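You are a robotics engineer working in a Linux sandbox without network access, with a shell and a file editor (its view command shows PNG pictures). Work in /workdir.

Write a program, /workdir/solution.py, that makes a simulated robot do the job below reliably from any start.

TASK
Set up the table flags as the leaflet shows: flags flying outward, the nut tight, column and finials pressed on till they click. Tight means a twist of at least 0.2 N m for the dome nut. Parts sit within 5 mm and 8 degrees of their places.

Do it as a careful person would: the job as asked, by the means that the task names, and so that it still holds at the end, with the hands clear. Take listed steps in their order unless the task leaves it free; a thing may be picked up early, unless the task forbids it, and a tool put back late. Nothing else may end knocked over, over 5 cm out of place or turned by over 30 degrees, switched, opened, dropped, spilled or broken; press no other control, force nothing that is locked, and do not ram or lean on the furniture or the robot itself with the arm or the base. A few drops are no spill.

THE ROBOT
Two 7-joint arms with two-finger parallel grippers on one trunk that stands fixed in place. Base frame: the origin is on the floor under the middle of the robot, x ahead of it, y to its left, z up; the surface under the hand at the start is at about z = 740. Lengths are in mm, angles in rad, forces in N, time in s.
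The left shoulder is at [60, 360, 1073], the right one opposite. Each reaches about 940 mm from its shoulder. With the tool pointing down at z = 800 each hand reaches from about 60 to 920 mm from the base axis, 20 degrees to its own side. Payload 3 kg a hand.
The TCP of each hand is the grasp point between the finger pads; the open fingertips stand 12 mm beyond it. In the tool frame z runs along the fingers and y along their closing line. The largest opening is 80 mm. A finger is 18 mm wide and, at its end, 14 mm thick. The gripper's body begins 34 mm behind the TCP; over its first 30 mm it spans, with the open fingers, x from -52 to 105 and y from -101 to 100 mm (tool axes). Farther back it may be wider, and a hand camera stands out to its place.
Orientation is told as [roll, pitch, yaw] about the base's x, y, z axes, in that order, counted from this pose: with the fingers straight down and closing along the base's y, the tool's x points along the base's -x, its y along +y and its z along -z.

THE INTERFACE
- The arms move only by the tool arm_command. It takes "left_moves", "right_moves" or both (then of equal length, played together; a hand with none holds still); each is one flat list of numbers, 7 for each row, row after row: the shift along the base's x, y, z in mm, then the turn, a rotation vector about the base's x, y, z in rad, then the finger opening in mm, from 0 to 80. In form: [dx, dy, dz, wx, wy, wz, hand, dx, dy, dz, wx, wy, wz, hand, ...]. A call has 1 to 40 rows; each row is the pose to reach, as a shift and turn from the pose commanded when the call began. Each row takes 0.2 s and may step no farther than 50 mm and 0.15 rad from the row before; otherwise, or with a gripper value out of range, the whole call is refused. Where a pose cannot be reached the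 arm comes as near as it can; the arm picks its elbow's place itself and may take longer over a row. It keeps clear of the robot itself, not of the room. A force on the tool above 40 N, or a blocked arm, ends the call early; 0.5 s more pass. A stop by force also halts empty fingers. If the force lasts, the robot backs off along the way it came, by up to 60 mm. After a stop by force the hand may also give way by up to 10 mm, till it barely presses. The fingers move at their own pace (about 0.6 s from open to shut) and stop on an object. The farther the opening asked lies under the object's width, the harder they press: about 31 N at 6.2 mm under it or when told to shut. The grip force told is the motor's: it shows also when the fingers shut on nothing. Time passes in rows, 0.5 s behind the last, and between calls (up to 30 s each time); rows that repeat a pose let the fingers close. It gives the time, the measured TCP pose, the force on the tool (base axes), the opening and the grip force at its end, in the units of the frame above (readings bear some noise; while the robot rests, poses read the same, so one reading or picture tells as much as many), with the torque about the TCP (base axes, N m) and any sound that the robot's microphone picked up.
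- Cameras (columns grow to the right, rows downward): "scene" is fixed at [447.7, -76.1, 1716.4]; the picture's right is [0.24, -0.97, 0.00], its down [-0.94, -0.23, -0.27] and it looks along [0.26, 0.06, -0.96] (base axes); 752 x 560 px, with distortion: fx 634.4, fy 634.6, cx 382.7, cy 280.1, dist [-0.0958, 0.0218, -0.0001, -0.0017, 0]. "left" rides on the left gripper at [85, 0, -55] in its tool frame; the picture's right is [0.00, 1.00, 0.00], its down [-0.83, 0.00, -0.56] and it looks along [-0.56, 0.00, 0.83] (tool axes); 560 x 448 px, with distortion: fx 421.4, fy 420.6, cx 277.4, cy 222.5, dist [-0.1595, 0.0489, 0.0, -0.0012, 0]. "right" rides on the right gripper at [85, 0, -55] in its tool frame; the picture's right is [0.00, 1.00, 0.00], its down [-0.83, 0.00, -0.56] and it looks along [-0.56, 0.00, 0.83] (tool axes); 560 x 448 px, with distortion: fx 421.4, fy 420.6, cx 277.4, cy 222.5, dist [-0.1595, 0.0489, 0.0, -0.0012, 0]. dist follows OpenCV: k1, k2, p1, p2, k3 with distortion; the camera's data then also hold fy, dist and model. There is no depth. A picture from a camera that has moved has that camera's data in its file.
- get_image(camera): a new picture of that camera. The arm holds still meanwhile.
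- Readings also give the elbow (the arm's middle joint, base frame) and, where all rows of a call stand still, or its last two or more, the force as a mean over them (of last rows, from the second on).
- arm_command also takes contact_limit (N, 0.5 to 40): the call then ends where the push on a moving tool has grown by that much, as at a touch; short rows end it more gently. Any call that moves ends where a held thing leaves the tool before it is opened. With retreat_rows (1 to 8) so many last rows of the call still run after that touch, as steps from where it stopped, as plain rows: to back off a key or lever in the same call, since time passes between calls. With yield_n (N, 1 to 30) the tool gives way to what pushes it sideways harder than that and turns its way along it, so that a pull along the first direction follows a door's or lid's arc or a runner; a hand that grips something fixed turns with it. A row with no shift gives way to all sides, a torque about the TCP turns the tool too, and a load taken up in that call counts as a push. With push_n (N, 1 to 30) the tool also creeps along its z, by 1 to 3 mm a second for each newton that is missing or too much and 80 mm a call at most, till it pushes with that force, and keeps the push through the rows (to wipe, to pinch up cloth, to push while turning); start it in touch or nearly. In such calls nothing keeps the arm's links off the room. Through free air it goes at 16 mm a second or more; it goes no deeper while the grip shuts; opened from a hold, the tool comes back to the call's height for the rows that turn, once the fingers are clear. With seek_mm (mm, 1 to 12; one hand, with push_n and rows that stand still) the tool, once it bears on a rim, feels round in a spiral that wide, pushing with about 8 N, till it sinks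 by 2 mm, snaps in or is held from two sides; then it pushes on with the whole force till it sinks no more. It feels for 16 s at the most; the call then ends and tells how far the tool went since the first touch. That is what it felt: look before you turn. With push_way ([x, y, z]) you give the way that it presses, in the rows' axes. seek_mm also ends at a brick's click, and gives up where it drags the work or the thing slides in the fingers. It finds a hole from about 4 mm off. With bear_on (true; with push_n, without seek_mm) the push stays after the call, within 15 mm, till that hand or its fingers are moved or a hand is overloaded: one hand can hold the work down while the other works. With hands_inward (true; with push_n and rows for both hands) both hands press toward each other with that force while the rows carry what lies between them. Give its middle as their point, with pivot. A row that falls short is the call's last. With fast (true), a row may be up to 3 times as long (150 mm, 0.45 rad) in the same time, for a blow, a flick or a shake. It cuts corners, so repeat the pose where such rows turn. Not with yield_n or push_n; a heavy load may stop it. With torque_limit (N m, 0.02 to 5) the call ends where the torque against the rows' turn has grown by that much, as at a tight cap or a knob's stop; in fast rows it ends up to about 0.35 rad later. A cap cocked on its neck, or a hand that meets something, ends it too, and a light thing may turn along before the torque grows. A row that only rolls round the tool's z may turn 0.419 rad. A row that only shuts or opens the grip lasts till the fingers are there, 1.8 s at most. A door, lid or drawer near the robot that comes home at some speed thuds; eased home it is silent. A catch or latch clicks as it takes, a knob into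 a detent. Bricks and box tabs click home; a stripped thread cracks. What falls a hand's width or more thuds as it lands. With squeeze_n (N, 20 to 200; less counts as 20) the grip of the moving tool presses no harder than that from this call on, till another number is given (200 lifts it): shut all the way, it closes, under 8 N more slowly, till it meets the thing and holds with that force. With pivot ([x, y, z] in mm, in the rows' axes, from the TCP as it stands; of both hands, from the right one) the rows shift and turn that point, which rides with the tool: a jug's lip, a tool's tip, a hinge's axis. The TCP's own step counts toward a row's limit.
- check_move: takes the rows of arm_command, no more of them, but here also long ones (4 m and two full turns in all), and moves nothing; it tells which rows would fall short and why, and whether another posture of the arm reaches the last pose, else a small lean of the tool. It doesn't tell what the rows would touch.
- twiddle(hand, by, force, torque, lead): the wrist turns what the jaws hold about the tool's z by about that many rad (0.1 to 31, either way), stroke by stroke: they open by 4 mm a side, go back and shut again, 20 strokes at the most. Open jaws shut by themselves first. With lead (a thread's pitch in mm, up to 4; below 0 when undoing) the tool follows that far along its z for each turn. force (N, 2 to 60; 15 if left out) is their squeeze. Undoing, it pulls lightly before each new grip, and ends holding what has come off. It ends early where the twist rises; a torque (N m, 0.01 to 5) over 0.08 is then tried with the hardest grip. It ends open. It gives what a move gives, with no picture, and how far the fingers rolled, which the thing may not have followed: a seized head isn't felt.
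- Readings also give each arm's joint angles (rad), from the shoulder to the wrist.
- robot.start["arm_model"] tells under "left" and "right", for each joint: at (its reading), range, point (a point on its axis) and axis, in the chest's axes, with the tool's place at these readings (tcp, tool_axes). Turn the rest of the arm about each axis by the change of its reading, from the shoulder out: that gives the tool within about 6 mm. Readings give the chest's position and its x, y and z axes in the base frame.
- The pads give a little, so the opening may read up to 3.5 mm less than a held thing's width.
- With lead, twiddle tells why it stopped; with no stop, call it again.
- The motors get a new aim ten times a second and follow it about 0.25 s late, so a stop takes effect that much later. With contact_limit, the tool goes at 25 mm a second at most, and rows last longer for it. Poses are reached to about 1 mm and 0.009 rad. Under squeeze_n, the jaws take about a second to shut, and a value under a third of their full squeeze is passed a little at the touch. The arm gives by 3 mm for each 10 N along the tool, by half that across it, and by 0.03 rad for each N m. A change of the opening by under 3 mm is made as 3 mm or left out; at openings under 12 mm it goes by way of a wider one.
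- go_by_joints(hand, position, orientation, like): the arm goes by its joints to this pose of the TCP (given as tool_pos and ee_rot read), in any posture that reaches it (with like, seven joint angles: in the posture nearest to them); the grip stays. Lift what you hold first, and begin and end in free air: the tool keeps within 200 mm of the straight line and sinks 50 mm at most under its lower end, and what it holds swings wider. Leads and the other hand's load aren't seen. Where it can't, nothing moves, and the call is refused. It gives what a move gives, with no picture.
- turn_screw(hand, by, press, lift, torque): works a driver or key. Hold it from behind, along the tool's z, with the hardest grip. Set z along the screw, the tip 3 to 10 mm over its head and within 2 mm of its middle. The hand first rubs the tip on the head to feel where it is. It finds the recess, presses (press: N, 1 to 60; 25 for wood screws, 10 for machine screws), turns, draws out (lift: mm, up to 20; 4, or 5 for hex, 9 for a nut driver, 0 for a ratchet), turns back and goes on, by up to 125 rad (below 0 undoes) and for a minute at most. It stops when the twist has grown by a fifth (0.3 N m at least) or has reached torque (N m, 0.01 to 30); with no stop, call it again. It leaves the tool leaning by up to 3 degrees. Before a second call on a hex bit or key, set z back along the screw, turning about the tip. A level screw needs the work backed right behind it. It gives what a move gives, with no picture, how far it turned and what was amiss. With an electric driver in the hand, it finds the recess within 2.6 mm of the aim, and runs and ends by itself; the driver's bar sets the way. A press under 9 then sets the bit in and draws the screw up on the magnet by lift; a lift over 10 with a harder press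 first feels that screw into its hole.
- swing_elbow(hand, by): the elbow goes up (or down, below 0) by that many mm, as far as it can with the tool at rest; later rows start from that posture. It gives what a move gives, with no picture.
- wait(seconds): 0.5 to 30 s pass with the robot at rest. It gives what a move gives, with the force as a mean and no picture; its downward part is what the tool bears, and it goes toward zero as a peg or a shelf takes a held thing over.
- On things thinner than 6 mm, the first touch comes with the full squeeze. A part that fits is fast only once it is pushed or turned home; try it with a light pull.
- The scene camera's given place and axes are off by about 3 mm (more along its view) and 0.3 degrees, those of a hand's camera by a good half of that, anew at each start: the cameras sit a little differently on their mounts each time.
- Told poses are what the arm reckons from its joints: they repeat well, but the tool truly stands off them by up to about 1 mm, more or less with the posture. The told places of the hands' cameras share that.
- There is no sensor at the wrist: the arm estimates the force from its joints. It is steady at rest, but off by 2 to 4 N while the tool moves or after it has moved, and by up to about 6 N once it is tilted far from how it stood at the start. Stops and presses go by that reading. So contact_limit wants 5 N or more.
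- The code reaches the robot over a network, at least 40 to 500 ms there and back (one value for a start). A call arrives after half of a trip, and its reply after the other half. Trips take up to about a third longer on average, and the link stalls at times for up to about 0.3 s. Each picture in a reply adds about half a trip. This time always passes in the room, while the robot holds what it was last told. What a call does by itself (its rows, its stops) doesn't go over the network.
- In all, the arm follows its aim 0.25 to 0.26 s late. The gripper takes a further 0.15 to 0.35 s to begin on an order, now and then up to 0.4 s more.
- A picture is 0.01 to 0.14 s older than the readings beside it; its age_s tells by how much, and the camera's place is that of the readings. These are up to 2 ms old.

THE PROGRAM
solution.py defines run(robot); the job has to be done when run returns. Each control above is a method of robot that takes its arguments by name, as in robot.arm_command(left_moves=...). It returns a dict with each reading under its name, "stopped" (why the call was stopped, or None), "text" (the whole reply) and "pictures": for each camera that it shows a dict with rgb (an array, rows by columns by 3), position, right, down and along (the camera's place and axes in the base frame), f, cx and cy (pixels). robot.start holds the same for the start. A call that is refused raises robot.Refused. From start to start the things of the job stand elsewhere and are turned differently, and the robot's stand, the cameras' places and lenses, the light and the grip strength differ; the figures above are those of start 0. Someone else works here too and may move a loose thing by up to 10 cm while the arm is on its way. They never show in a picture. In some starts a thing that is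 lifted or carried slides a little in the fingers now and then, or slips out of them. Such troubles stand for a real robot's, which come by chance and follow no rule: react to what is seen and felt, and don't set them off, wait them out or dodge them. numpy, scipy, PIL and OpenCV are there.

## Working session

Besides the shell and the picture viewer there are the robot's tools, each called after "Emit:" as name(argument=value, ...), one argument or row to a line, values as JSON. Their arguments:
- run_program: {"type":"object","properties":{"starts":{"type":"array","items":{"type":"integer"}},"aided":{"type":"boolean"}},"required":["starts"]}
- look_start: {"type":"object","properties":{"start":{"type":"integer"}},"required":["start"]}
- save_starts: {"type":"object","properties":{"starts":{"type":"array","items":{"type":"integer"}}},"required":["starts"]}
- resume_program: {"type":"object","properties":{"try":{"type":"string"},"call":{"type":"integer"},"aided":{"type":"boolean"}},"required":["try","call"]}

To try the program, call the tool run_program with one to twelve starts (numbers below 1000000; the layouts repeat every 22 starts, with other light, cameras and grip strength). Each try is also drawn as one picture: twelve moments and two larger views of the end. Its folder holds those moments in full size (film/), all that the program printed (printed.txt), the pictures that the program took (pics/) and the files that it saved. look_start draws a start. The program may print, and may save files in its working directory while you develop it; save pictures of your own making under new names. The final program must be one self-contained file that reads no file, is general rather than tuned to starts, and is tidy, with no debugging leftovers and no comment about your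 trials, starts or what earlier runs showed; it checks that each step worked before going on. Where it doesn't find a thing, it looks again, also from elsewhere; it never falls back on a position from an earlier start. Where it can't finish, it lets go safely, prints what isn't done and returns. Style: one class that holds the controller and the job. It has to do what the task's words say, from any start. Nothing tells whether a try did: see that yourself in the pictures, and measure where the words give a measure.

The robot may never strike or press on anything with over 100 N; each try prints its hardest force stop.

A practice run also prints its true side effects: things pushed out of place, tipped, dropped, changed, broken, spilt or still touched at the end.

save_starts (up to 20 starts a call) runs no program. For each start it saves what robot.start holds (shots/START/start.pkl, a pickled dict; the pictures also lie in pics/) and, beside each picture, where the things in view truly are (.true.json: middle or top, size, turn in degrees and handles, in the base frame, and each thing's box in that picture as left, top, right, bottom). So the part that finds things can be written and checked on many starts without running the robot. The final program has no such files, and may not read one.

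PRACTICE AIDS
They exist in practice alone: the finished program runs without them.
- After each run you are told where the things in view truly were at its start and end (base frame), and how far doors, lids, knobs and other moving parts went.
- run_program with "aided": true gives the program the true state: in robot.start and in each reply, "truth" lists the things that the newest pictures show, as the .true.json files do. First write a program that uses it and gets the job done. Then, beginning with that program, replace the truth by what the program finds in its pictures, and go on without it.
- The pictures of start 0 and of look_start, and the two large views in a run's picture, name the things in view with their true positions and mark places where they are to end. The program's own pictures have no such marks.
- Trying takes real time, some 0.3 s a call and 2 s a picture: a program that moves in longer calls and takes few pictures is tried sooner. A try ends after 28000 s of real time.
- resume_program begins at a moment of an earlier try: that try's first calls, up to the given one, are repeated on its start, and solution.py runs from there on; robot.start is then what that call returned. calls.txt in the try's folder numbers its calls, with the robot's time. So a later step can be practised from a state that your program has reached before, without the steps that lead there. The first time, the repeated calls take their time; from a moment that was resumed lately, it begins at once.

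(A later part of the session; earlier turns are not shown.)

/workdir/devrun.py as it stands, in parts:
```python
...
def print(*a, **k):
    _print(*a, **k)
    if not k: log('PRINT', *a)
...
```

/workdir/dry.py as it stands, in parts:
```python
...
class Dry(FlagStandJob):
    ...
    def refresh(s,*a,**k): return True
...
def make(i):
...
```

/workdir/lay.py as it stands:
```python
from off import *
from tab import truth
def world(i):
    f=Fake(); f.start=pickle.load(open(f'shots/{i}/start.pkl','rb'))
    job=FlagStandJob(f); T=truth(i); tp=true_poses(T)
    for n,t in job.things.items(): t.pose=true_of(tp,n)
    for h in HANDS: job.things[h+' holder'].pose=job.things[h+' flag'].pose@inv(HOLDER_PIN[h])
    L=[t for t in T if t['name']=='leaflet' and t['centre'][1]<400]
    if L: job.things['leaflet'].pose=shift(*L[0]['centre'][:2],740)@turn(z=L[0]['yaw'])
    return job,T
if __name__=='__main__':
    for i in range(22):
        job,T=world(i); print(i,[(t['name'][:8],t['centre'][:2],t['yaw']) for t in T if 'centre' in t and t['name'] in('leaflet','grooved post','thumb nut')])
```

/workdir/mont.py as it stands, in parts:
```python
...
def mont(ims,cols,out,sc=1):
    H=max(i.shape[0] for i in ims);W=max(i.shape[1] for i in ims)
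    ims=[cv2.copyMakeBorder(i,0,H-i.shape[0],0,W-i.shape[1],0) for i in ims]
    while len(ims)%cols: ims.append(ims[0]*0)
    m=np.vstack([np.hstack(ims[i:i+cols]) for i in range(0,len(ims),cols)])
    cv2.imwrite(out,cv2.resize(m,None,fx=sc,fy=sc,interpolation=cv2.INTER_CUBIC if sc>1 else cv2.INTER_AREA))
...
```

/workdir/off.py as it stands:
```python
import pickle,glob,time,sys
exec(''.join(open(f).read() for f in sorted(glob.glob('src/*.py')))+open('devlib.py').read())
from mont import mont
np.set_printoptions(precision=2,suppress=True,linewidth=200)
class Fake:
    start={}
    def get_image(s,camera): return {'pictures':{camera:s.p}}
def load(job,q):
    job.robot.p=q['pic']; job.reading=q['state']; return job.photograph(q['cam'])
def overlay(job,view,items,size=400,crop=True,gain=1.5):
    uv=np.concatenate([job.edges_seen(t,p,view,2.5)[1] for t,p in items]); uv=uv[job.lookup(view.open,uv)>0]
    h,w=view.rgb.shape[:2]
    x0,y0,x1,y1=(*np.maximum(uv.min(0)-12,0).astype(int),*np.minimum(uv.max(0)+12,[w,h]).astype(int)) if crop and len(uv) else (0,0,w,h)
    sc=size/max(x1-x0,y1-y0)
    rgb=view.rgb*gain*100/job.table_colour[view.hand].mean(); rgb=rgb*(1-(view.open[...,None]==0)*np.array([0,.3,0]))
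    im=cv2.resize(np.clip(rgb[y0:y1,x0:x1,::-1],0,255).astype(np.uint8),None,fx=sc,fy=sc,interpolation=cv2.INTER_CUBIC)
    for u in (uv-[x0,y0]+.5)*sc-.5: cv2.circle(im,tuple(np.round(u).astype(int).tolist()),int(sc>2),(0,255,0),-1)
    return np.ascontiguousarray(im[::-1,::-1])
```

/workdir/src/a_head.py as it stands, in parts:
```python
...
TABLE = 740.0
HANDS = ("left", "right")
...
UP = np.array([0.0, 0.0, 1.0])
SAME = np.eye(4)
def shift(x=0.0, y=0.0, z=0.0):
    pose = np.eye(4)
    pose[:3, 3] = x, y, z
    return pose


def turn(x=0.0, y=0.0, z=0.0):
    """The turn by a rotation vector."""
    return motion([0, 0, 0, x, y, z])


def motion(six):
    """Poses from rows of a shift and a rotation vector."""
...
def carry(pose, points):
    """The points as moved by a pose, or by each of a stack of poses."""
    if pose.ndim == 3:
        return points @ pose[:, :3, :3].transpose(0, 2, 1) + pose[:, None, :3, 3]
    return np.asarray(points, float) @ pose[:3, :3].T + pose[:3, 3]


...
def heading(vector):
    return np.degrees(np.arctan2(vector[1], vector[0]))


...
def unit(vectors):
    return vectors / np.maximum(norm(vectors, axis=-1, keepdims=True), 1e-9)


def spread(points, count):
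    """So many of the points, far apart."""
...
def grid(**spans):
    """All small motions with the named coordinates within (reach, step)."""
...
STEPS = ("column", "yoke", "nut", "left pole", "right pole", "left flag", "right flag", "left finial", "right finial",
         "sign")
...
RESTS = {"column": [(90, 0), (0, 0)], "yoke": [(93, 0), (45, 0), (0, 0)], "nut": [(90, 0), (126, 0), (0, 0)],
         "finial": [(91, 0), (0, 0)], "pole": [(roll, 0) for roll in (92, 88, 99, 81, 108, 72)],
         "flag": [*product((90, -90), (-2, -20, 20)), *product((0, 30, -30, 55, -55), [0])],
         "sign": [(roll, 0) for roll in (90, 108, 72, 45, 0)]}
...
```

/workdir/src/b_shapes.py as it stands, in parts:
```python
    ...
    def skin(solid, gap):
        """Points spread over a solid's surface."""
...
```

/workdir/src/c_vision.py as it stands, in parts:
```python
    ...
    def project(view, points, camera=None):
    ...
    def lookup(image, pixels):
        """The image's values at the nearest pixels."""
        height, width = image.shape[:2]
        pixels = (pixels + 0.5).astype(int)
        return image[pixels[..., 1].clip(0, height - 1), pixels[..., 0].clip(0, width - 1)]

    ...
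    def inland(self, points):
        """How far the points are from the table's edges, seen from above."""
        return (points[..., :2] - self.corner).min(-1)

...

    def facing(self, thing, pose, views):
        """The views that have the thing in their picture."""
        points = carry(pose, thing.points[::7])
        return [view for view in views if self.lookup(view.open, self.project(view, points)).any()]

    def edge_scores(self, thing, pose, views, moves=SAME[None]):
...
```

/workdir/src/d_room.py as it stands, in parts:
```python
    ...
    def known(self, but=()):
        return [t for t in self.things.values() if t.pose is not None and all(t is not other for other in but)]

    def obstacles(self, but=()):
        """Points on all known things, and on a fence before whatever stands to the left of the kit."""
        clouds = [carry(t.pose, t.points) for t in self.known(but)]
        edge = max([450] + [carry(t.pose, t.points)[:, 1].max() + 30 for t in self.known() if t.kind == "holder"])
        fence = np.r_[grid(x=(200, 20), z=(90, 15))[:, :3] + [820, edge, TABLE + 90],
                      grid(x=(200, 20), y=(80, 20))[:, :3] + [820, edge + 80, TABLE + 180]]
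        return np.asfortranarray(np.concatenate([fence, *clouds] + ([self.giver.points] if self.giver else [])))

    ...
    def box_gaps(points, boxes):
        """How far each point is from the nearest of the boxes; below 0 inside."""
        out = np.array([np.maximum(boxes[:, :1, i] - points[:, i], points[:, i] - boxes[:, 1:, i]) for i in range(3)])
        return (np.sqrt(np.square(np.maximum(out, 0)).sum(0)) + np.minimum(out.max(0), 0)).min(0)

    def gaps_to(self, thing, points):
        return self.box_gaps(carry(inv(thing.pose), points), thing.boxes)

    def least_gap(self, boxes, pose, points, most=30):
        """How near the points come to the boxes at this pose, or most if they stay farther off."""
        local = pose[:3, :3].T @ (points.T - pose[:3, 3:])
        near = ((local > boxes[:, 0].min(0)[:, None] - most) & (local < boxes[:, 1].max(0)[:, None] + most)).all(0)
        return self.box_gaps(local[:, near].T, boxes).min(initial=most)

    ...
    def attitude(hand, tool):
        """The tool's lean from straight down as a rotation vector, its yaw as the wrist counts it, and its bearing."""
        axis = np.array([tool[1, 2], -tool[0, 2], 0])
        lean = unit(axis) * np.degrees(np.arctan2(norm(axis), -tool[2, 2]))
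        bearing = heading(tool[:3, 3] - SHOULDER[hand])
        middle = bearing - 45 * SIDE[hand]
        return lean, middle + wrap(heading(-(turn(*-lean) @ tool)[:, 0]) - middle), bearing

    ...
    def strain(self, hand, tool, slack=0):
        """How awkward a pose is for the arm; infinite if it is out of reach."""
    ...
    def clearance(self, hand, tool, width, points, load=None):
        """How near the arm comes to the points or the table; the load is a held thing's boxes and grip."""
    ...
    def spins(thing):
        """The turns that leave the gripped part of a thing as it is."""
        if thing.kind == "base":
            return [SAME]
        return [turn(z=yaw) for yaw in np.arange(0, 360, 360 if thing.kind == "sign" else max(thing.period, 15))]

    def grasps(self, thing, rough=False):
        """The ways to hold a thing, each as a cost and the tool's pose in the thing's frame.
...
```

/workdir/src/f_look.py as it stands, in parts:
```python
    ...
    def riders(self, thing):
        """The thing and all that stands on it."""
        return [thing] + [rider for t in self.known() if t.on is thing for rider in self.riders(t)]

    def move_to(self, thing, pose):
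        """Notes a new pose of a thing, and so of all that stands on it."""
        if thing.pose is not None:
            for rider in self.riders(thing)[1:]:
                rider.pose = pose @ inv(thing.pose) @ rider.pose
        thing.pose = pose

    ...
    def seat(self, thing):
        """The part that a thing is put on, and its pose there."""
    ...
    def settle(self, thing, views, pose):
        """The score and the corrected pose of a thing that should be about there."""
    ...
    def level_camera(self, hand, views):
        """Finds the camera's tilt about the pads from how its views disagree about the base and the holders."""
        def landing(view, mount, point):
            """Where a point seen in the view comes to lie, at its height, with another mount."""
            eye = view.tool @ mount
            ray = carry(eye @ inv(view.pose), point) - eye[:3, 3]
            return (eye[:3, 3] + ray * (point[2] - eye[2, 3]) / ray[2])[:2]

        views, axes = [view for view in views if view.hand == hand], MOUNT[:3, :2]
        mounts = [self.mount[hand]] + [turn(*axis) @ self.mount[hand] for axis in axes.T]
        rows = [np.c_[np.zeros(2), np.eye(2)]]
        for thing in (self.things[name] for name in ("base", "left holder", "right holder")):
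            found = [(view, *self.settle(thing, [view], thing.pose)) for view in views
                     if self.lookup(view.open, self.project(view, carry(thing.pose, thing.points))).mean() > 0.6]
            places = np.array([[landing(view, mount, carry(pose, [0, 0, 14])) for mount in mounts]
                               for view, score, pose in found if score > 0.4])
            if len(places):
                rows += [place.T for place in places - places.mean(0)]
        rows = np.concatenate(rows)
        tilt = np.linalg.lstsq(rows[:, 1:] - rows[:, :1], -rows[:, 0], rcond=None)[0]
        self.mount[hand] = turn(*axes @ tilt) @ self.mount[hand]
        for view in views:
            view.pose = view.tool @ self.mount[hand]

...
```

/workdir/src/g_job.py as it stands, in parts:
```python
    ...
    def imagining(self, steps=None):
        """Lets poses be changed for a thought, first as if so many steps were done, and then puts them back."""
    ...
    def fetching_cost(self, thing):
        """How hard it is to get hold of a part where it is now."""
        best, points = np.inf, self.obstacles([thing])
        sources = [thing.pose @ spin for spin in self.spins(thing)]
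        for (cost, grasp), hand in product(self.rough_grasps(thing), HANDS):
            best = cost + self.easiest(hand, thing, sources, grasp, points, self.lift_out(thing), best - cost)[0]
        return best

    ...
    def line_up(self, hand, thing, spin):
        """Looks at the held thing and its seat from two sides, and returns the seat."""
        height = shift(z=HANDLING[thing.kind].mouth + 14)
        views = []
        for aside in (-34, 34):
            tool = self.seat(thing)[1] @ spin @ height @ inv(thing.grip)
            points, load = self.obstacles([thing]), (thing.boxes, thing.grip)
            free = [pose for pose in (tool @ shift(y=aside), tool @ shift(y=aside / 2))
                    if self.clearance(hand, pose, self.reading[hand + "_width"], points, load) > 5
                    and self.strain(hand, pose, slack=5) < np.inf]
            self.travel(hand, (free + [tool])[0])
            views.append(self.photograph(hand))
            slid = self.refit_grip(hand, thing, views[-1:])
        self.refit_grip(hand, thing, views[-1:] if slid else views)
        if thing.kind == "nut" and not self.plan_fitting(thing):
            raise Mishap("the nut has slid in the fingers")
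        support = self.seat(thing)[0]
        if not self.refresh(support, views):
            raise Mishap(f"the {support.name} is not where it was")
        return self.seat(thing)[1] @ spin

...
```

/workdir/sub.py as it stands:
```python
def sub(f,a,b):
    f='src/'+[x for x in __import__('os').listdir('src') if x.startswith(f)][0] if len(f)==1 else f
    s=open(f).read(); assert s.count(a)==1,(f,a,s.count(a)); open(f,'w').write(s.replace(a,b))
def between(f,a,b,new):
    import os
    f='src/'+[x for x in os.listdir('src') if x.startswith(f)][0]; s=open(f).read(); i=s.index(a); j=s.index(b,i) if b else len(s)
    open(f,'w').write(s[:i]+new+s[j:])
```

View /workdir/runs/035_start210/film.png

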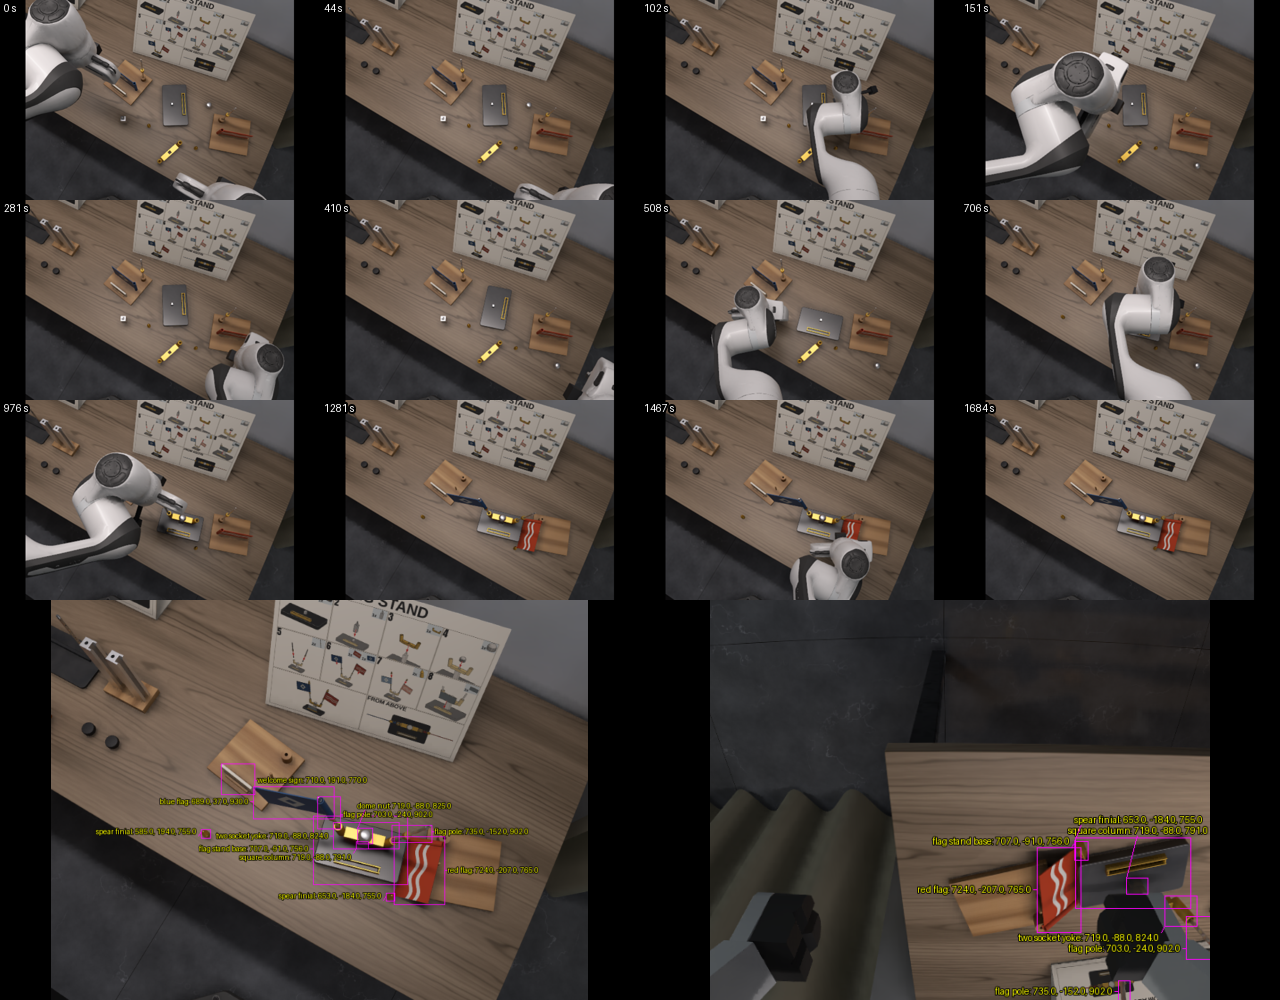

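```bash
cd /workdir && sed -n 28,125p runs/035_start210/calls.txt | awk '{printf "%s:%s:%s ", $1,$2,substr($4,1,3)}'; echo; python3 - <<'E'
import json,glob,numpy as np
for f in sorted(glob.glob('runs/035_start210/pics/*.json'))[3:45]:
    j=json.load(open(f)); print(f[-15:],np.round(j['position']),np.round(j['along'],2), [k for k in j] if '005' in f else '')
E
```

```text
28:101.7:arm 29:102.1:get 30:104.7:arm 31:105.1:get 32:107.3:arm 33:109.0:arm 34:110.9:arm 35:113.4:arm 36:117.0:arm 37:123.0:arm 38:128.6:arm 39:130.3:arm 40:133.0:arm 41:136.8:arm 42:138.0:go_ 43:140.8:arm 44:141.1:get 45:144.2:arm 46:144.7:get 47:150.8:arm 48:156.5:arm 49:156.9:get 50:159.8:arm 51:160.3:get 52:166.3:arm 53:171.8:arm 54:173.2:go_ 55:174.5:go_ 56:176.0:go_ 57:177.1:go_ 58:179.8:arm 59:181.9:arm 60:182.3:get 61:185.5:arm 62:185.9:get 63:192.1:arm 64:197.8:arm 65:198.2:get 66:201.1:arm 67:201.5:get 68:237.1:arm 69:242.7:arm 70:243.1:get 71:248.3:arm 72:248.8:get 73:280.9:arm 74:283.4:arm 75:287.1:arm 76:289.4:arm 77:289.8:get 78:292.6:arm 79:293.0:get 80:295.7:arm 81:297.4:arm 82:299.1:arm 83:302.1:arm 84:303.5:arm 85:305.2:arm 86:307.9:arm 87:313.3:arm 88:315.6:arm 89:316.1:get 90:319.2:arm 91:319.6:get 92:325.8:arm 93:331.5:arm 94:331.9:get 95:334.8:arm 96:335.2:get 97:341.1:arm 98:346.7:arm 99:348.1:go_ 100:349.4:go_ 101:350.8:go_ 102:353.1:arm 103:355.0:arm 104:355.4:get 105:358.6:arm 106:359.0:get 107:365.1:arm 108:370.8:arm 109:371.2:get 110:374.2:arm 111:374.6:get 112:410.1:arm 113:415.6:arm 114:417.0:go_ 115:418.4:go_ 116:419.6:go_ 117:421.7:arm 118:426.7:arm 119:427.1:get 120:429.6:arm 121:430.0:get 122:432.4:arm 123:434.1:arm 124:436.0:arm 125:438.8:arm 
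s/005_left.json [ 436.  300. 1159.] [ 0.41 -0.   -0.91] ['position', 'right', 'down', 'along', 'f', 'cx', 'cy', 'fy', 'dist', 'model', 'age_s']
s/007_left.json [ 436.   70. 1160.] [ 0.41 -0.   -0.91] 
s/012_left.json [ 841.   70. 1178.] [-0.13 -0.01 -0.99] 
s/014_left.json [ 840.  270. 1178.] [-0.13 -0.   -0.99] 
/024_right.json [ 436. -301. 1158.] [ 0.41 -0.   -0.91] 
/026_right.json [ 436.  -69. 1160.] [ 0.41 -0.01 -0.91] 
/031_right.json [ 843.  -69. 1176.] [-0.14 -0.   -0.99] 
/033_right.json [ 840. -270. 1178.] [-0.13 -0.   -0.99] 
/039_right.json [ 877. -197.  871.] [-0.27  0.26 -0.93] 
/041_right.json [ 880. -203.  847.] [-0.25  0.26 -0.93] 
s/059_left.json [ 476.  240. 1158.] [ 0.41  0.   -0.91] 
s/061_left.json [ 475.   10. 1159.] [ 0.41  0.   -0.91] 
s/065_left.json [ 801.   10. 1177.] [-0.13  0.   -0.99] 
s/068_left.json [ 801.  210. 1178.] [-0.13 -0.   -0.99] 
/079_right.json [ 475. -239. 1158.] [ 0.41 -0.   -0.91] 
/081_right.json [ 476.  -10. 1159.] [ 0.41  0.   -0.91] 
/085_right.json [ 802.  -10. 1177.] [-0.13  0.   -0.99] 
/087_right.json [ 801. -210. 1178.] [-0.12 -0.   -0.99] 
/091_right.json [ 608. -356.  872.] [ 0.56 -0.   -0.83] 
/093_right.json [ 672. -420.  872.] [ 0.01  0.56 -0.83] 
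/099_right.json [689. -68. 871.] [ 0.48  0.29 -0.83] 
/101_right.json [688. -68. 846.] [ 0.48  0.29 -0.83] 
s/113_left.json [ 435.  370. 1159.] [ 0.41  0.   -0.91] 
s/115_left.json [ 436.  140. 1159.] [ 0.41 -0.   -0.91] 
s/119_left.json [ 841.  140. 1178.] [-0.12  0.   -0.99] 
s/121_left.json [ 840.  340. 1178.] [-0.12  0.   -0.99] 
/130_right.json [ 436. -370. 1158.] [ 0.41 -0.   -0.91] 
/132_right.json [ 436. -140. 1159.] [ 0.41  0.   -0.91] 
/136_right.json [ 842. -140. 1177.] [-0.13 -0.   -0.99] 
/138_right.json [ 840. -340. 1178.] [-0.12 -0.   -0.99] 
s/147_left.json [569.  54. 855.] [ 0.5  -0.26 -0.83] 
s/149_left.json [567.  55. 830.] [ 0.5  -0.26 -0.83] 
s/160_left.json [504. 218. 856.] [ 0.54 -0.15 -0.83] 
/166_right.json [ 782. -114.  871.] [-0.17  0.54 -0.83] 
/168_right.json [ 782. -115.  847.] [-0.16  0.54 -0.83] 
/177_right.json [ 638. -108.  872.] [ 0.55  0.14 -0.83] 
/182_right.json [543.  69. 878.] [ 0.49  0.28 -0.83] 
/184_right.json [541.  68. 852.] [ 0.49  0.28 -0.83] 
/192_right.json [ 648. -141.  878.] [ 0.54  0.15 -0.83] 
/195_right.json [630. -75. 877.] [ 0.55  0.15 -0.82] 
/211_right.json [ 638. -107.  867.] [ 0.55  0.14 -0.83] 
/233_right.json [ 641. -107.  868.] [ 0.54  0.15 -0.83] 
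```

```bash
cd /workdir && cat > solution.py <<'E'
def run(robot):
    print([l[:200] for l in robot.start["text"].splitlines() if not l.startswith(("left","chest"))])
E
```

```text
(no output)
```

Emit:
resume_program(
  try="035_start210",
  call=40,
)

```text
start 210: the program ran to its end; ended at 133 s after 0 calls; force stops 0; side effects: none; picture: runs/036_start210/film.png
truly, at the start (base frame, mm): flag stand base middle [767.0, -35.0, 756.0], turned 30.0 degrees; two socket yoke middle [592.0, -105.0, 760.0], turned 160.0 degrees; flag pole middle [802.0, 128.0, 847.0], turned -99.0 degrees; blue flag middle [757.0, 189.0, 789.0], turned 81.0 degrees; flag pole middle [802.0, -226.0, 847.0], turned -73.0 degrees; red flag middle [764.0, -288.0, 789.0], turned -73.0 degrees; welcome sign middle [710.0, 192.0, 770.0], turned -99.0 degrees; square column middle [615.0, 111.0, 773.0], turned -152.0 degrees; dome nut middle [833.0, -155.0, 750.0], turned 101.0 degrees; spear finial middle [643.0, 15.0, 755.0], turned 178.0 degrees; spear finial middle [655.0, -186.0, 755.0], turned 15.0 degrees; flag holder middle [761.0, 183.0, 763.0], turned -99.0 degrees; grooved post middle [775.0, 481.0, 834.0], turned -90.0 degrees; flag holder middle [767.0, -282.0, 763.0], turned -73.0 degrees; leaflet middle [1023.0, 49.0, 873.0], turned -80.0 degrees; peg holder middle [775.0, 515.0, 760.0], turned -90.0 degrees
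truly, at the end (base frame, mm): flag stand base middle [767.0, -35.0, 756.0], turned 30.0 degrees; two socket yoke middle [592.0, -105.0, 760.0], turned 160.0 degrees; flag pole middle [802.0, 128.0, 847.0], turned -99.0 degrees; blue flag middle [757.0, 189.0, 789.0], turned 81.0 degrees; flag pole middle [802.0, -226.0, 847.0], turned -73.0 degrees; red flag middle [764.0, -288.0, 789.0], turned -73.0 degrees; welcome sign middle [710.0, 192.0, 770.0], turned -99.0 degrees; square column middle [615.0, 111.0, 773.0], turned -152.0 degrees; dome nut middle [671.0, -356.0, 750.0], turned -48.0 degrees; spear finial middle [643.0, 15.0, 755.0], turned 178.0 degrees; spear finial middle [655.0, -186.0, 755.0], turned 15.0 degrees; flag holder middle [767.0, -282.0, 763.0], turned -73.0 degrees
['time: 133.0', 'right_tool_pos: [654.8, -359.3, 872.1]', 'right_ee_rot: [0.0, 0.21, 0.008]', 'right_force: [0.1, -1.7, 0.2]', 'right_moment: [0.04, -0.15, -0.01]', 'right_width: 16.0', 'right_gripper_force: 0.0', 'right_joint angles: [0.079, 0.504, -0.084, 1.866, 0.045, 0.983, -0.038]', 'right_elbow: [283.8, -349.1, 1309.9]', "right joints allow a turn about the tool's z of: [2.618, -4.189]"]
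```

Emit:
resume_program(
  try="035_start210",
  call=83,
)

```text
start 210: the program ran to its end; ended at 307 s after 0 calls; force stops 0; side effects: flag base is still touched; picture: runs/037_start210/film.png
truly, at the start (base frame, mm): flag stand base middle [767.0, -35.0, 756.0], turned 30.0 degrees; two socket yoke middle [592.0, -105.0, 760.0], turned 160.0 degrees; flag pole middle [802.0, 128.0, 847.0], turned -99.0 degrees; blue flag middle [757.0, 189.0, 789.0], turned 81.0 degrees; flag pole middle [802.0, -226.0, 847.0], turned -73.0 degrees; red flag middle [764.0, -288.0, 789.0], turned -73.0 degrees; welcome sign middle [710.0, 192.0, 770.0], turned -99.0 degrees; square column middle [615.0, 111.0, 773.0], turned -152.0 degrees; dome nut middle [833.0, -155.0, 750.0], turned 101.0 degrees; spear finial middle [643.0, 15.0, 755.0], turned 178.0 degrees; spear finial middle [655.0, -186.0, 755.0], turned 15.0 degrees; flag holder middle [761.0, 183.0, 763.0], turned -99.0 degrees; grooved post middle [775.0, 481.0, 834.0], turned -90.0 degrees; flag holder middle [767.0, -282.0, 763.0], turned -73.0 degrees; leaflet middle [1023.0, 49.0, 873.0], turned -80.0 degrees; peg holder middle [775.0, 515.0, 760.0], turned -90.0 degrees
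truly, at the end (base frame, mm): flag stand base middle [711.0, -90.0, 768.0], turned -75.0 degrees; two socket yoke middle [592.0, -105.0, 760.0], turned 160.0 degrees; flag pole middle [802.0, 128.0, 847.0], turned -99.0 degrees; blue flag middle [757.0, 189.0, 789.0], turned 81.0 degrees; flag pole middle [802.0, -226.0, 847.0], turned -73.0 degrees; red flag middle [764.0, -288.0, 789.0], turned -73.0 degrees; welcome sign middle [710.0, 192.0, 770.0], turned -99.0 degrees; square column middle [615.0, 111.0, 773.0], turned -152.0 degrees; dome nut middle [671.0, -356.0, 750.0], turned -48.0 degrees; spear finial middle [643.0, 15.0, 755.0], turned 178.0 degrees; spear finial middle [655.0, -186.0, 755.0], turned 15.0 degrees; flag holder middle [767.0, -282.0, 763.0], turned -73.0 degrees; flag holder middle [761.0, 183.0, 763.0], turned -99.0 degrees; leaflet middle [1023.0, 49.0, 873.0], turned -80.0 degrees
['time: 306.7', 'right_tool_pos: [722.0, -85.7, 784.6]', 'right_ee_rot: [-0.002, 0.007, -1.313]', 'right_force: [2.9, 0.4, -6.7]', 'right_moment: [-0.11, 0.16, -0.12]', 'right_width: 9.9', 'right_gripper_force: 41.1', 'right_joint angles: [0.482, 0.904, -0.112, 1.456, 0.133, 0.791, 1.632]', 'right_elbow: [328.8, -230.1, 1203.9]', "right joints allow a turn about the tool's z of: [0.698, -5.76]"]
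```

```bash
cd /workdir && cat mont.py; cat > pl.py <<'E'
import json,glob,sys,numpy as np,cv2
from mont import mont
d=glob.glob('runs/'+sys.argv[1]+'*')[-1]
F=sorted(glob.glob(d+'/pics/*.json'))[3:]
C=[l.split() for l in open(d+'/calls.txt')]; G=[c for c in C if c[3]=='get_image']
if len(sys.argv)==2:
    for i,(f,g) in enumerate(zip(F,G)):
        j=json.load(open(f)); print(f"{i}:c{g[0]}{f.split('_')[-1][0]}",*np.round(j['position']).astype(int),end=' | ')
else:
    ims=[]
    for i in eval(sys.argv[2]):
        im=cv2.imread(F[i][:-4]+'png')[::-1,::-1]; s=int(sys.argv[4])/560; im=cv2.resize(np.clip(im*1.3,0,255).astype(np.uint8),None,fx=s,fy=s,interpolation=cv2.INTER_AREA); cv2.putText(im,str(i),(4,14),0,.5,(0,255,255)); ims.append(im)
    mont(ims,int(sys.argv[3]),'v/a.png')
E
python3 pl.py 035_start204
```

```text
import sys,pickle,cv2,numpy as np
def mont(ims,cols,out,sc=1):
    H=max(i.shape[0] for i in ims);W=max(i.shape[1] for i in ims)
    ims=[cv2.copyMakeBorder(i,0,H-i.shape[0],0,W-i.shape[1],0) for i in ims]
    while len(ims)%cols: ims.append(ims[0]*0)
    m=np.vstack([np.hstack(ims[i:i+cols]) for i in range(0,len(ims),cols)])
    cv2.imwrite(out,cv2.resize(m,None,fx=sc,fy=sc,interpolation=cv2.INTER_CUBIC if sc>1 else cv2.INTER_AREA))
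if __name__=='__main__':
    P=pickle.load(open(sys.argv[1]+'/pics.pkl','rb'))
    ids=eval(sys.argv[2]); ims=[]
    for i in ids:
        im=np.ascontiguousarray(P[i]['pic']['rgb'][:,:,::-1]); cv2.putText(im,f"{i} {P[i]['tag']}",(4,14),0,.45,(0,255,0)); ims.append(im)
    mont(ims,int(sys.argv[3]),'v/a.png',float(sys.argv[4]))
0:c4l 436 299 1159 | 1:c6l 436 70 1159 | 2:c9l 841 70 1178 | 3:c11l 840 270 1178 | 4:c18r 437 -301 1158 | 5:c20r 435 -70 1159 | 6:c23r 842 -72 1177 | 7:c25r 840 -270 1177 | 8:c33l 667 36 857 | 9:c35l 671 35 832 | 10:c43l 640 23 857 | 11:c48l 462 255 877 | 12:c50l 461 256 852 | 13:c57l 657 -11 877 | 14:c60l 668 56 901 | 15:c78l 668 21 909 | 16:c81l 551 98 854 | 17:c83l 551 98 829 | 18:c92l 475 240 1158 | 19:c94l 476 10 1159 | 20:c97l 801 11 1178 | 21:c99l 800 209 1177 | 22:c107r 475 -239 1159 | 23:c109r 475 -10 1159 | 24:c112r 802 -9 1177 | 25:c114r 801 -210 1178 | 26:c122l 541 80 922 | 27:c124l 656 109 923 | 28:c127l 544 85 855 | 29:c129l 543 85 827 | 30:c135l 709 107 906 | 31:c138l 777 108 907 | 32:c147l 743 107 918 | 33:c151l 521 227 853 | 34:c153l 521 228 828 | 35:c160l 709 107 907 | 36:c162l 776 107 906 | 37:c224l 630 81 1012 | 38:c226l 674 -80 1011 | 39:c230l 700 222 1019 | 40:c232l 698 225 992 | 41:c242l 435 370 1158 | 42:c244l 436 140 1159 | 43:c247l 841 141 1177 | 44:c249l 841 340 1178 | 45:c256r 436 -370 1159 | 46:c258r 436 -140 1160 | 47:c261r 841 -142 1176 | 48:c263r 841 -339 1178 | 49:c270l 583 196 939 | 50:c272l 620 59 938 | 51:c275l 555 149 849 | 52:c277l 556 148 825 | 53:c286l 535 -7 848 | 54:c290l 666 126 864 | 55:c292l 668 128 839 | 56:c300r 462 -101 1173 | 57:c302r 474 -88 1155 | 58:c317r 694 16 1025 | 59:c319r 649 66 1014 | 60:c322r 583 -63 974 | 61:c325r 779 49 1034 | 62:c328r 695 16 1024 | 63:c331r 648 67 1013 | 64:c334r 584 -61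 974 | 65:c337r 779 50 1034 | 66:c340r 694 18 1023 | 67:c342r 649 67 1013 | 68:c347r 522 87 924 | 69:c351l 531 201 1005 | 70:c353l 531 203 980 | 71:c358l 657 118 1075 | 72:c360l 678 182 1060 | 73:c367l 667 138 1021 | 74:c370l 667 147 1062 | 75:c374r 620 -173 1018 | 76:c376r 618 -173 993 | 77:c381r 679 -147 1056 | 78:c383r 646 -88 1069 | 79:c390r 663 -105 1016 | 80:c393r 662 -114 1056 | 81:c398l 728 300 918 | 82:c400l 728 301 893 | 83:c405l 695 212 1109 | 84:c407l 757 229 1106 | 85:c414l 722 193 1008 | 86:c417l 723 202 1049 | 87:c423r 604 -197 917 | 88:c425r 604 -198 893 | 89:c431r 739 -182 1104 | 90:c433r 673 -156 1110 | 91:c440r 705 -145 1007 | 92:c443r 704 -155 1048 | 93:c449l 503 257 855 | 94:c451l 502 260 830 | 95:c458l 698 199 1061 | 96:c460l 765 213 1058 | 97:c475l 732 210 1070 | 98:c482r 527 66 855 | 99:c484r 531 64 831 | 100:c494l 435 300 1159 | 101:c496l 435 70 1159 | 102:c499l 842 70 1178 | 103:c501l 841 270 1177 | 104:c509r 436 -299 1160 | 105:c511r 436 -70 1159 | 106:c514r 842 -71 1177 | 107:c516r 841 -270 1177 | 108:c523l 527 154 869 | 109:c525l 550 68 869 | 110:c531r 680 96 855 | 111:c533r 682 97 830 | 112:c541l 557 91 1056 | 113:c543l 561 91 1030 | 114:c562l 557 72 864 | 115:c568r 552 -7 856 | 116:c570r 552 -8 829 | 117:c576r 745 -169 1057 | 118:c578r 682 -150 1062 | 119:c593r 713 -162 1071 | 120:c600l 726 357 893 | 121:c602l 726 359 868 | 122:c610l 667 111 878 | 123:c612l 700 109 880 | 124:c619l 701 109 858 | 125:c622l 701 109 901 | 126:c626l 596 101 1164 | 127:c629l 793 -12 1193 | 
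```

```bash
cd /workdir && python3 pl.py 035_start204 "[58,59,60,68,71,72]" 3 480
```

```text
(no output)
```

View /workdir/v/a.png

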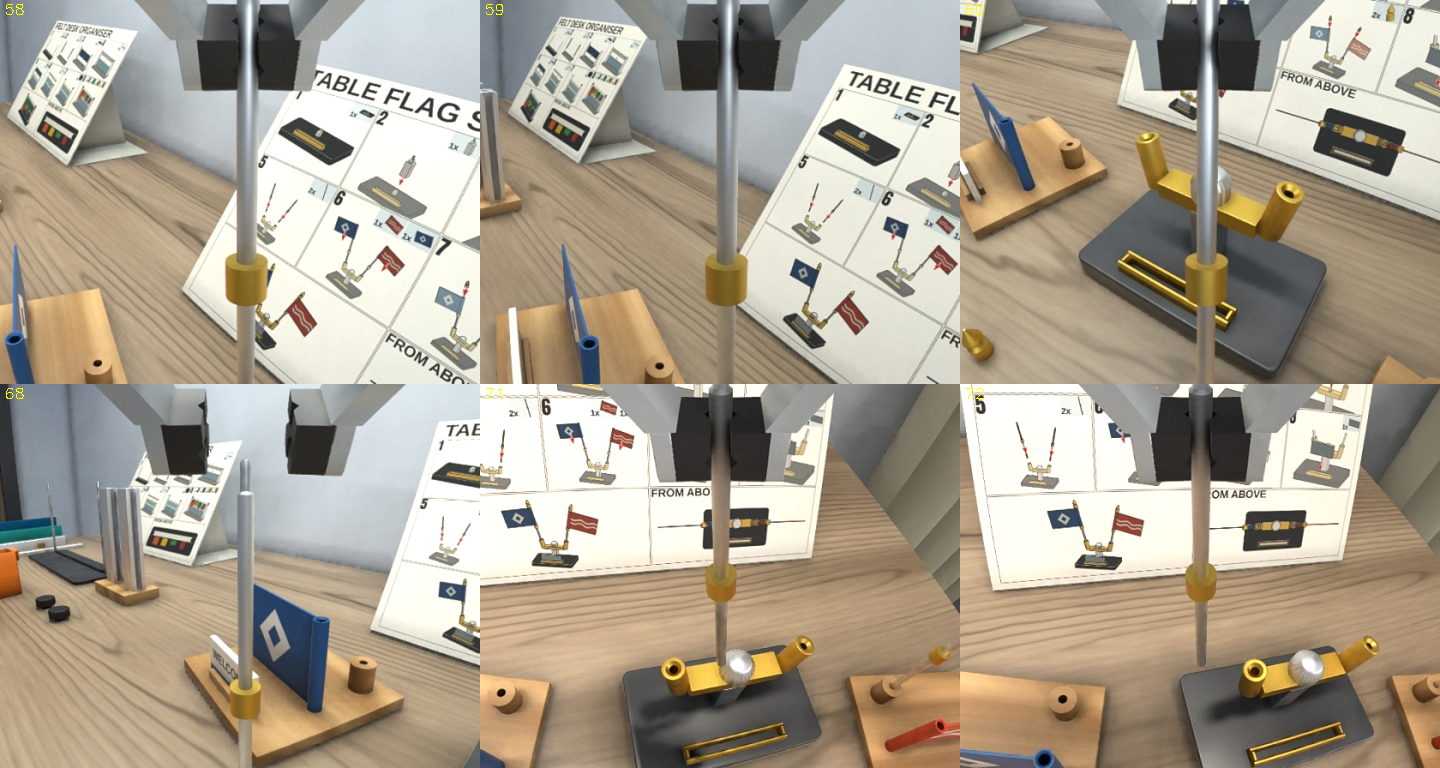

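```bash
cd /workdir && export OMP_NUM_THREADS=1 OPENBLAS_NUM_THREADS=1 MALLOC_TRIM_THRESHOLD_=1000000000 MALLOC_MMAP_THRESHOLD_=1000000000 && python3 - <<'E'
from sub import *
sub('c','''    def facing(self, thing, pose, views):
        """The views that have the thing in their picture."""
        points = carry(pose, thing.points[::7])
        return [view for view in views if self.lookup(view.open, self.project(view, points)).any()]
''','''    def facing(self, thing, pose, views, share=0):
        """The views that have more than this share of the thing in their picture."""
        points = carry(pose, thing.points[::7])
        return [view for view in views if self.lookup(view.open, self.project(view, points)).mean() > share]
''')
sub('f','''            found = [(view, *self.settle(thing, [view], thing.pose)) for view in views
                     if self.lookup(view.open, self.project(view, carry(thing.pose, thing.points))).mean() > 0.6]
''','''            found = [(view, *self.settle(thing, [view], thing.pose))
                     for view in self.facing(thing, thing.pose, views, 0.6)]
''')
sub('g','''        if not self.refresh(support, views):
''','''        if self.facing(support, support.pose, views, 0.15) and not self.refresh(support, views):
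''')
E
cat > gen4.py <<'E'
from dry import *
import off
from scipy.optimize import minimize
# fallen parts, settled by least height
def drop(job,t,goal,rng):
    old=t.pose; own=spread(t.points,70); oth=job.known([t])
    while 1:
        xy=carry(old,t.middle)[:2]+rng.random()**1.5*(carry(goal,t.middle)-carry(old,t.middle))[:2]+rng.normal(size=2)*(22 if t.kind in('flag','sign') else 35)
        if job.inland(xy)>15: break
    yaw=heading(old[:,0])+rng.normal()*35 if t.kind in('flag','sign') else rng.uniform(0,360)
    R=turn(z=yaw)@turn(x=rng.choice([1,-1])*rng.uniform(70,100) if t.kind!='nut' or rng.random()<.5 else 0)@shift(*-t.middle)
    oth=[o for o in oth if o.kind!='leaflet' and job.gaps_to(o,np.array([[*xy,770.]]))[0]<t.radius+25]
    P=np.concatenate([carry(o.pose,np.concatenate([job.skin(s,4) for s in o.solids])) for o in oth]+[np.zeros((1,3))]); P=np.r_[P[(norm(P[:,:2]-xy,axis=1)<t.radius+20)&(P[:,2]<830)],np.zeros((1,3))]
    def pose(x): return shift(*xy,740)@motion(np.r_[x[:3],np.degrees(x[3:]/t.radius)])@R
    def pen(p):
        q=carry(p,own); g=np.r_[q[:,2]-740,np.concatenate([job.gaps_to(o,q) for o in oth]+[[0]]),job.box_gaps(carry(inv(p),P),t.boxes)-.5]
        return np.minimum(g,0)
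    x=np.array([0,0,62. if t.kind in('flag','pole') else 36,0,0,0])
    if pen(pose(x)).min()<0: return None
    for k in range(90):
        x0=x; x=minimize(lambda x:x[2]+(pen(pose(x))**2).sum()+.25*np.sqrt(((x-x0)[[0,1,5]]**2).sum()+.01),x0,method='L-BFGS-B',bounds=np.c_[x0-1.2,x0+1.2],options=dict(maxiter=5,eps=1e-3,maxfun=50)).x
        if norm(x-x0)<.05: break
    p=pose(x)
    if job.gaps_to(job.things['leaflet'],carry(p,own)).min()<0: return None
    if t.period==1 and abs(p[2,2])<.2 and carry(p,t.middle)[2]<(755 if t.kind=='nut' else 749):
        d=unit(np.cross(p[:3,2],UP))*rng.choice([1,-1])
        for k in range(int(rng.random()*100)):
            q=carry(shift(*d)@p,own)
            if min(job.gaps_to(o,q).min() for o in job.known([t]))<.3 or job.inland(p[:3,3]+d)<15: break
            p=shift(*d)@p
    return p@turn(z=heading(p[2])) if t.period==1 else p
def one4(i):
    job=make(i); rng=np.random.default_rng(i); R=[]
    for n,goal,poses in pickle.load(open(f'v/st{i}.pkl','rb')):
        for k,p in poses.items(): job.things[k].pose=p
        t=job.things[n]
        for k in range(2):
            p=None
            while p is None: p=drop(job,t,goal,rng)
            R.append((i,n,{**poses,n:p}))
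    return R
if __name__=='__main__':
    A=sum(Pool(2).map(one4,range(22),1),[]); pickle.dump(A,open('v/drops.pkl','wb')); print(len(A))
E
time python3 gen4.py
```

```text
480
real	2m25.890s
user	4m43.754s
sys	0m0.152s
```

```bash
cd /workdir && export OMP_NUM_THREADS=1 OPENBLAS_NUM_THREADS=1 MALLOC_TRIM_THRESHOLD_=1000000000 MALLOC_MMAP_THRESHOLD_=1000000000 && cat > dry4.py <<'E'
from dry import *
import off
D=pickle.load(open('v/drops.pkl','rb')); J={}
def case(k):
    i,n,poses=D[k]; job=J[i]=J.get(i) or make(i)
    for m,p in poses.items(): job.things[m].pose=p
    for m in STEPS:
        t=job.things[m]; on,seat=job.seat(t); t.fitted=bool(norm((seat-t.pose)[:3,3])<3); t.on=on if t.fitted else None
    job.site=poses['base']
    return job,job.things[n]
def one5(k):
    job,t=case(k); a=job.fetching_cost(t); b=None
    if a==np.inf:
        with job.imagining():
            for r in job.riders(job.things['base']): r.pose=None
            b=job.fetching_cost(t)
    return k,t.kind,a,b,carry(t.pose,t.middle).round(),round(t.pose[2,2],2),(inv(job.site)@t.pose@shift(*t.middle))[:2,3].round()
if __name__=='__main__':
    A=Pool(2).map(one5,range(len(D)),8); pickle.dump([a[0] for a in A if a[2]==np.inf],open('v/hard.pkl','wb'))
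    for kind in RESTS:
        B=[a for a in A if a[1]==kind]; print(kind,len(B),'easy',sum(a[2]<30 for a in B),'ok',sum(a[2]<np.inf for a in B),'w/o stand',sum(a[2]<np.inf or a[3]<np.inf for a in B))
        for a in [a for a in B if a[2]==np.inf][:12]: print('   ',a[0],round(a[3],0),*a[4:])
E
time python3 dry4.py
```

```text
column 52 easy 49 ok 50 w/o stand 50
    103 inf [775. 120. 762.] -0.0 [   1. -151.]
    303 inf [893. 108. 750.] -0.0 [-118.  155.]
yoke 52 easy 52 ok 52 w/o stand 52
nut 52 easy 46 ok 49 w/o stand 52
    66 3.0 [768. 124. 772.] 0.0 [-30.  31.]
    131 19.0 [736. 128. 751.] -0.58 [-104.    6.]
    332 13.0 [ 633. -191.  753.] -0.1 [ 98. -57.]
finial 104 easy 71 ok 83 w/o stand 102
    15 3.0 [679.  33. 746.] -0.08 [-106.  -31.]
    34 2.0 [709.  66. 746.] -0.03 [-99.  -1.]
    76 14.0 [792. 229. 746.] -0.08 [-137.   27.]
    77 2.0 [772. 104. 765.] -0.01 [-11.  40.]
    96 20.0 [684. 219. 746.] -0.03 [-119.  -59.]
    113 inf [912. 134. 746.] -0.08 [-126.  264.]
    141 16.0 [774. 167. 746.] -0.03 [-143.   44.]
    191 7.0 [ 706. -136.  747.] -0.05 [117.  47.]
    211 9.0 [746.  47. 746.] -0.03 [-93.  12.]
    230 3.0 [739. 166. 746.] -0.08 [-101.    4.]
    275 2.0 [735.  -6. 765.] -0.02 [-74.  45.]
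    276 6.0 [ 724. -197.  746.] -0.08 [107. -15.]
pole 88 easy 82 ok 85 w/o stand 86
    158 inf [ 912. -138.  746.] 0.02 [149. 202.]
    225 5.0 [759.  13. 750.] -0.09 [42. 62.]
    400 inf [940. 177. 746.] 0.02 [-272.  132.]
flag 88 easy 80 ok 82 w/o stand 86
    11 15.0 [738. 137. 779.] 0.4 [-210.   28.]
    51 23.0 [785.  39. 752.] -0.23 [-155.   21.]
    92 11.0 [756. 210. 752.] -0.11 [-130.   13.]
    161 19.0 [748. 164. 755.] -0.37 [-152.   38.]
    360 inf [681. 216. 757.] 0.44 [-210.   -9.]
    471 inf [705. 176. 754.] 0.34 [-151.   15.]
sign 44 easy 32 ok 38 w/o stand 44
    144 6.0 [702. 130. 755.] -0.02 [-106.  -28.]
    256 6.0 [686. 152. 755.] 0.09 [-103.  -44.]
    300 8.0 [690. 201. 754.] 0.12 [-144.  -38.]
    390 9.0 [739.  34. 743.] 0.0 [-111.   21.]
    433 2.0 [677.  90. 753.] -0.04 [-120.  -33.]
    454 2.0 [654.  38. 754.] 0.01 [-107.   -9.]
real	1m54.398s
user	3m46.531s
sys	0m0.179s
```

```bash
cd /workdir && export OMP_NUM_THREADS=1 OPENBLAS_NUM_THREADS=1 MALLOC_TRIM_THRESHOLD_=1000000000 MALLOC_MMAP_THRESHOLD_=1000000000 && cat > q2.py <<'E'
from dry4 import *
for k in (15,144,11):
    job,t=case(k); nut=job.things['nut']; g=job.grasps(nut)[0][1]; pts=job.obstacles([nut]); print(k,heading(job.site[:,0]),g[:3,3])
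    for h in HANDS:
        print(h,[(round(job.attitude(h,nut.pose@s@g)[1]),round(min(job.clearance(h,shift(z=z)@nut.pose@s@g,36,pts[pts[:,2]>830]) for z in range(0,200,20))),round(job.clearance(h,nut.pose@s@g,36,pts),1)) for s in job.spins(nut) if job.strain(h,nut.pose@s@g)<np.inf and job.clearance(h,nut.pose@s@g,36,pts)>-3])
E
python3 q2.py | sed 's/np.float64//g'
```

```text
15 -89.99999999999999 [ 0.   0.  13.5]
left [(-60, 7, (2.9)), (-45, 6, (2.0)), (45, 6, (2.0)), (60, 7, (2.9)), (-225, 6, (2.0)), (-135, 6, (2.0)), (-120, 7, (2.9))]
right [(-60, 7, (2.9)), (-45, 6, (2.0)), (45, 6, (2.0)), (60, 7, (2.9)), (120, 7, (2.9)), (135, 6, (2.0))]
144 -89.99999999999999 [ 0.   0.  13.5]
left [(-60, 7, (2.9)), (-45, 6, (2.0)), (45, 6, (2.0)), (60, 7, (2.9)), (-135, 6, (2.0)), (-120, 7, (2.9))]
right [(-60, 7, (2.9)), (-45, 6, (2.0)), (45, 6, (2.0)), (60, 7, (2.9)), (120, 7, (2.9)), (135, 6, (2.0))]
11 -89.99999999999999 [ 0.   0.  13.5]
left [(-60, 7, (2.9)), (-45, 6, (2.0)), (45, 6, (2.0)), (60, 7, (2.9)), (-225, 6, (2.0)), (-135, 6, (2.0)), (-120, 7, (2.9))]
right [(-60, 7, (2.9)), (-45, 6, (2.0)), (45, 6, (2.0)), (60, 7, (2.9)), (120, 7, (2.9)), (135, 6, (2.0))]
```

```bash
cd /workdir && export OMP_NUM_THREADS=1 OPENBLAS_NUM_THREADS=1 MALLOC_TRIM_THRESHOLD_=1000000000 MALLOC_MMAP_THRESHOLD_=1000000000 && cat > q3.py <<'E'
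from dry4 import *
def sites(self,thing):
    base, nut = self.things["base"], self.things["nut"]
    if carry(thing.pose, thing.points)[:, 2].min() > TABLE + 15: thing.on = base
    stand = self.riders(base)
    others, own = self.obstacles(stand), np.concatenate([carry(t.pose, t.points) for t in stand if t is not nut])
    def gap(move): return min(self.least_gap(t.boxes, move @ t.pose, others) for t in stand)
    least = min(gap(SAME) - 1, 5)
    tools = [(hand, nut.pose @ turn(z=yaw) @ self.grasps(nut)[0][1]) for hand in HANDS for yaw in range(0, 360, 5)]
    tools = [(self.clearance(hand, tool, 36, own),hand, tool) for hand, tool in tools if self.strain(hand,tool)<np.inf]
    tools = sorted([x for x in tools if x[0]>1.5],key=first,reverse=True)
    R=[]
    for six in grid(x=(120, 30), y=(90, 30), rz=(60, 15)):
        moves = shift(*nut.pose[:3,3]) @ motion(np.linspace(six, 0, 8)) @ shift(*-nut.pose[:3,3])
        if self.inland(carry(moves[0] @ base.pose, base.points)).min() < -10 or not all(gap(move) > least for move in moves): continue
        if not any(all(self.strain(hand, move @ tool) < np.inf and self.clearance(hand, move @ tool, 36, np.r_[others, carry(move, own)]) > 1 for move in moves[::2]) for _,hand, tool in tools): R.append((np.nan,six)); continue
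        with self.imagining():
            self.move_to(base, moves[0] @ base.pose)
            R.append((self.fetching_cost(thing),six))
    return R
def one6(k):
    job,t=case(k)
    if not job.things['nut'].fitted: return f'{k} {t.name} no nut'
    t0=time.process_time(); R=sites(job,t); G=sorted([r for r in R if r[0]<np.inf],key=lambda r:r[0]+norm(r[1])/20)
    return f"{k} {t.name} free {len(R)} held {sum(r[0]==r[0] for r in R)} good {len(G)} {[(round(c),s[[0,1,5]].astype(int).tolist()) for c,s in G[:2]]} {time.process_time()-t0:.0f}s"
for r in Pool(2).imap(one6,pickle.load(open('v/hard.pkl','rb'))): print(r,flush=True)
E
time python3 q3.py
```

```text
11 left flag free 173 held 136 good 61 [(15, [-60, -30, -60]), (15, [-120, -30, 45])] 10s
15 left finial free 44 held 36 good 30 [(3, [60, 0, -15]), (3, [60, 0, -30])] 36s
34 left finial free 124 held 78 good 61 [(2, [30, -30, -15]), (2, [30, -30, -30])] 63s
51 left flag free 53 held 37 good 1 [(25, [120, -60, 15])] 2s
66 nut no nut
76 left finial free 88 held 40 good 13 [(18, [30, 0, -30]), (21, [0, 0, -30])] 30s
77 left finial free 191 held 79 good 1 [(29, [-90, -30, -30])] 92s
92 left flag free 46 held 27 good 23 [(12, [-30, -60, -30]), (13, [-30, -60, -15])] 3s
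96 left finial free 267 held 158 good 90 [(20, [0, 0, -30]), (20, [30, 0, 0])] 150s
103 column no nut
113 left finial free 287 held 187 good 0 [] 112s
131 nut no nut
141 left finial free 188 held 106 good 46 [(16, [0, -30, -45]), (16, [30, 0, -45])] 91s
144 sign free 115 held 45 good 26 [(6, [30, -30, -30]), (6, [0, -30, -45])] 11s
158 right pole free 317 held 264 good 0 [] 180s
161 left flag free 206 held 157 good 82 [(19, [30, -30, 0]), (19, [30, -30, -15])] 10s
191 right finial free 269 held 174 good 99 [(8, [30, 30, 45]), (7, [30, 30, 60])] 152s
211 left finial free 73 held 56 good 30 [(9, [-30, -60, -45]), (9, [-60, -60, -45])] 48s
225 right pole free 5 held 5 good 4 [(5, [-60, 90, 60]), (10, [-30, 60, 30])] 4s
230 left finial free 61 held 45 good 33 [(3, [-120, -90, -45]), (5, [-90, -90, -30])] 39s
256 sign free 197 held 89 good 50 [(6, [0, -30, -30]), (6, [30, 0, -30])] 22s
Still running in the background as job /tmp/bash_jobs.1000/a0fe2070dcf2 (pid 9510).
```

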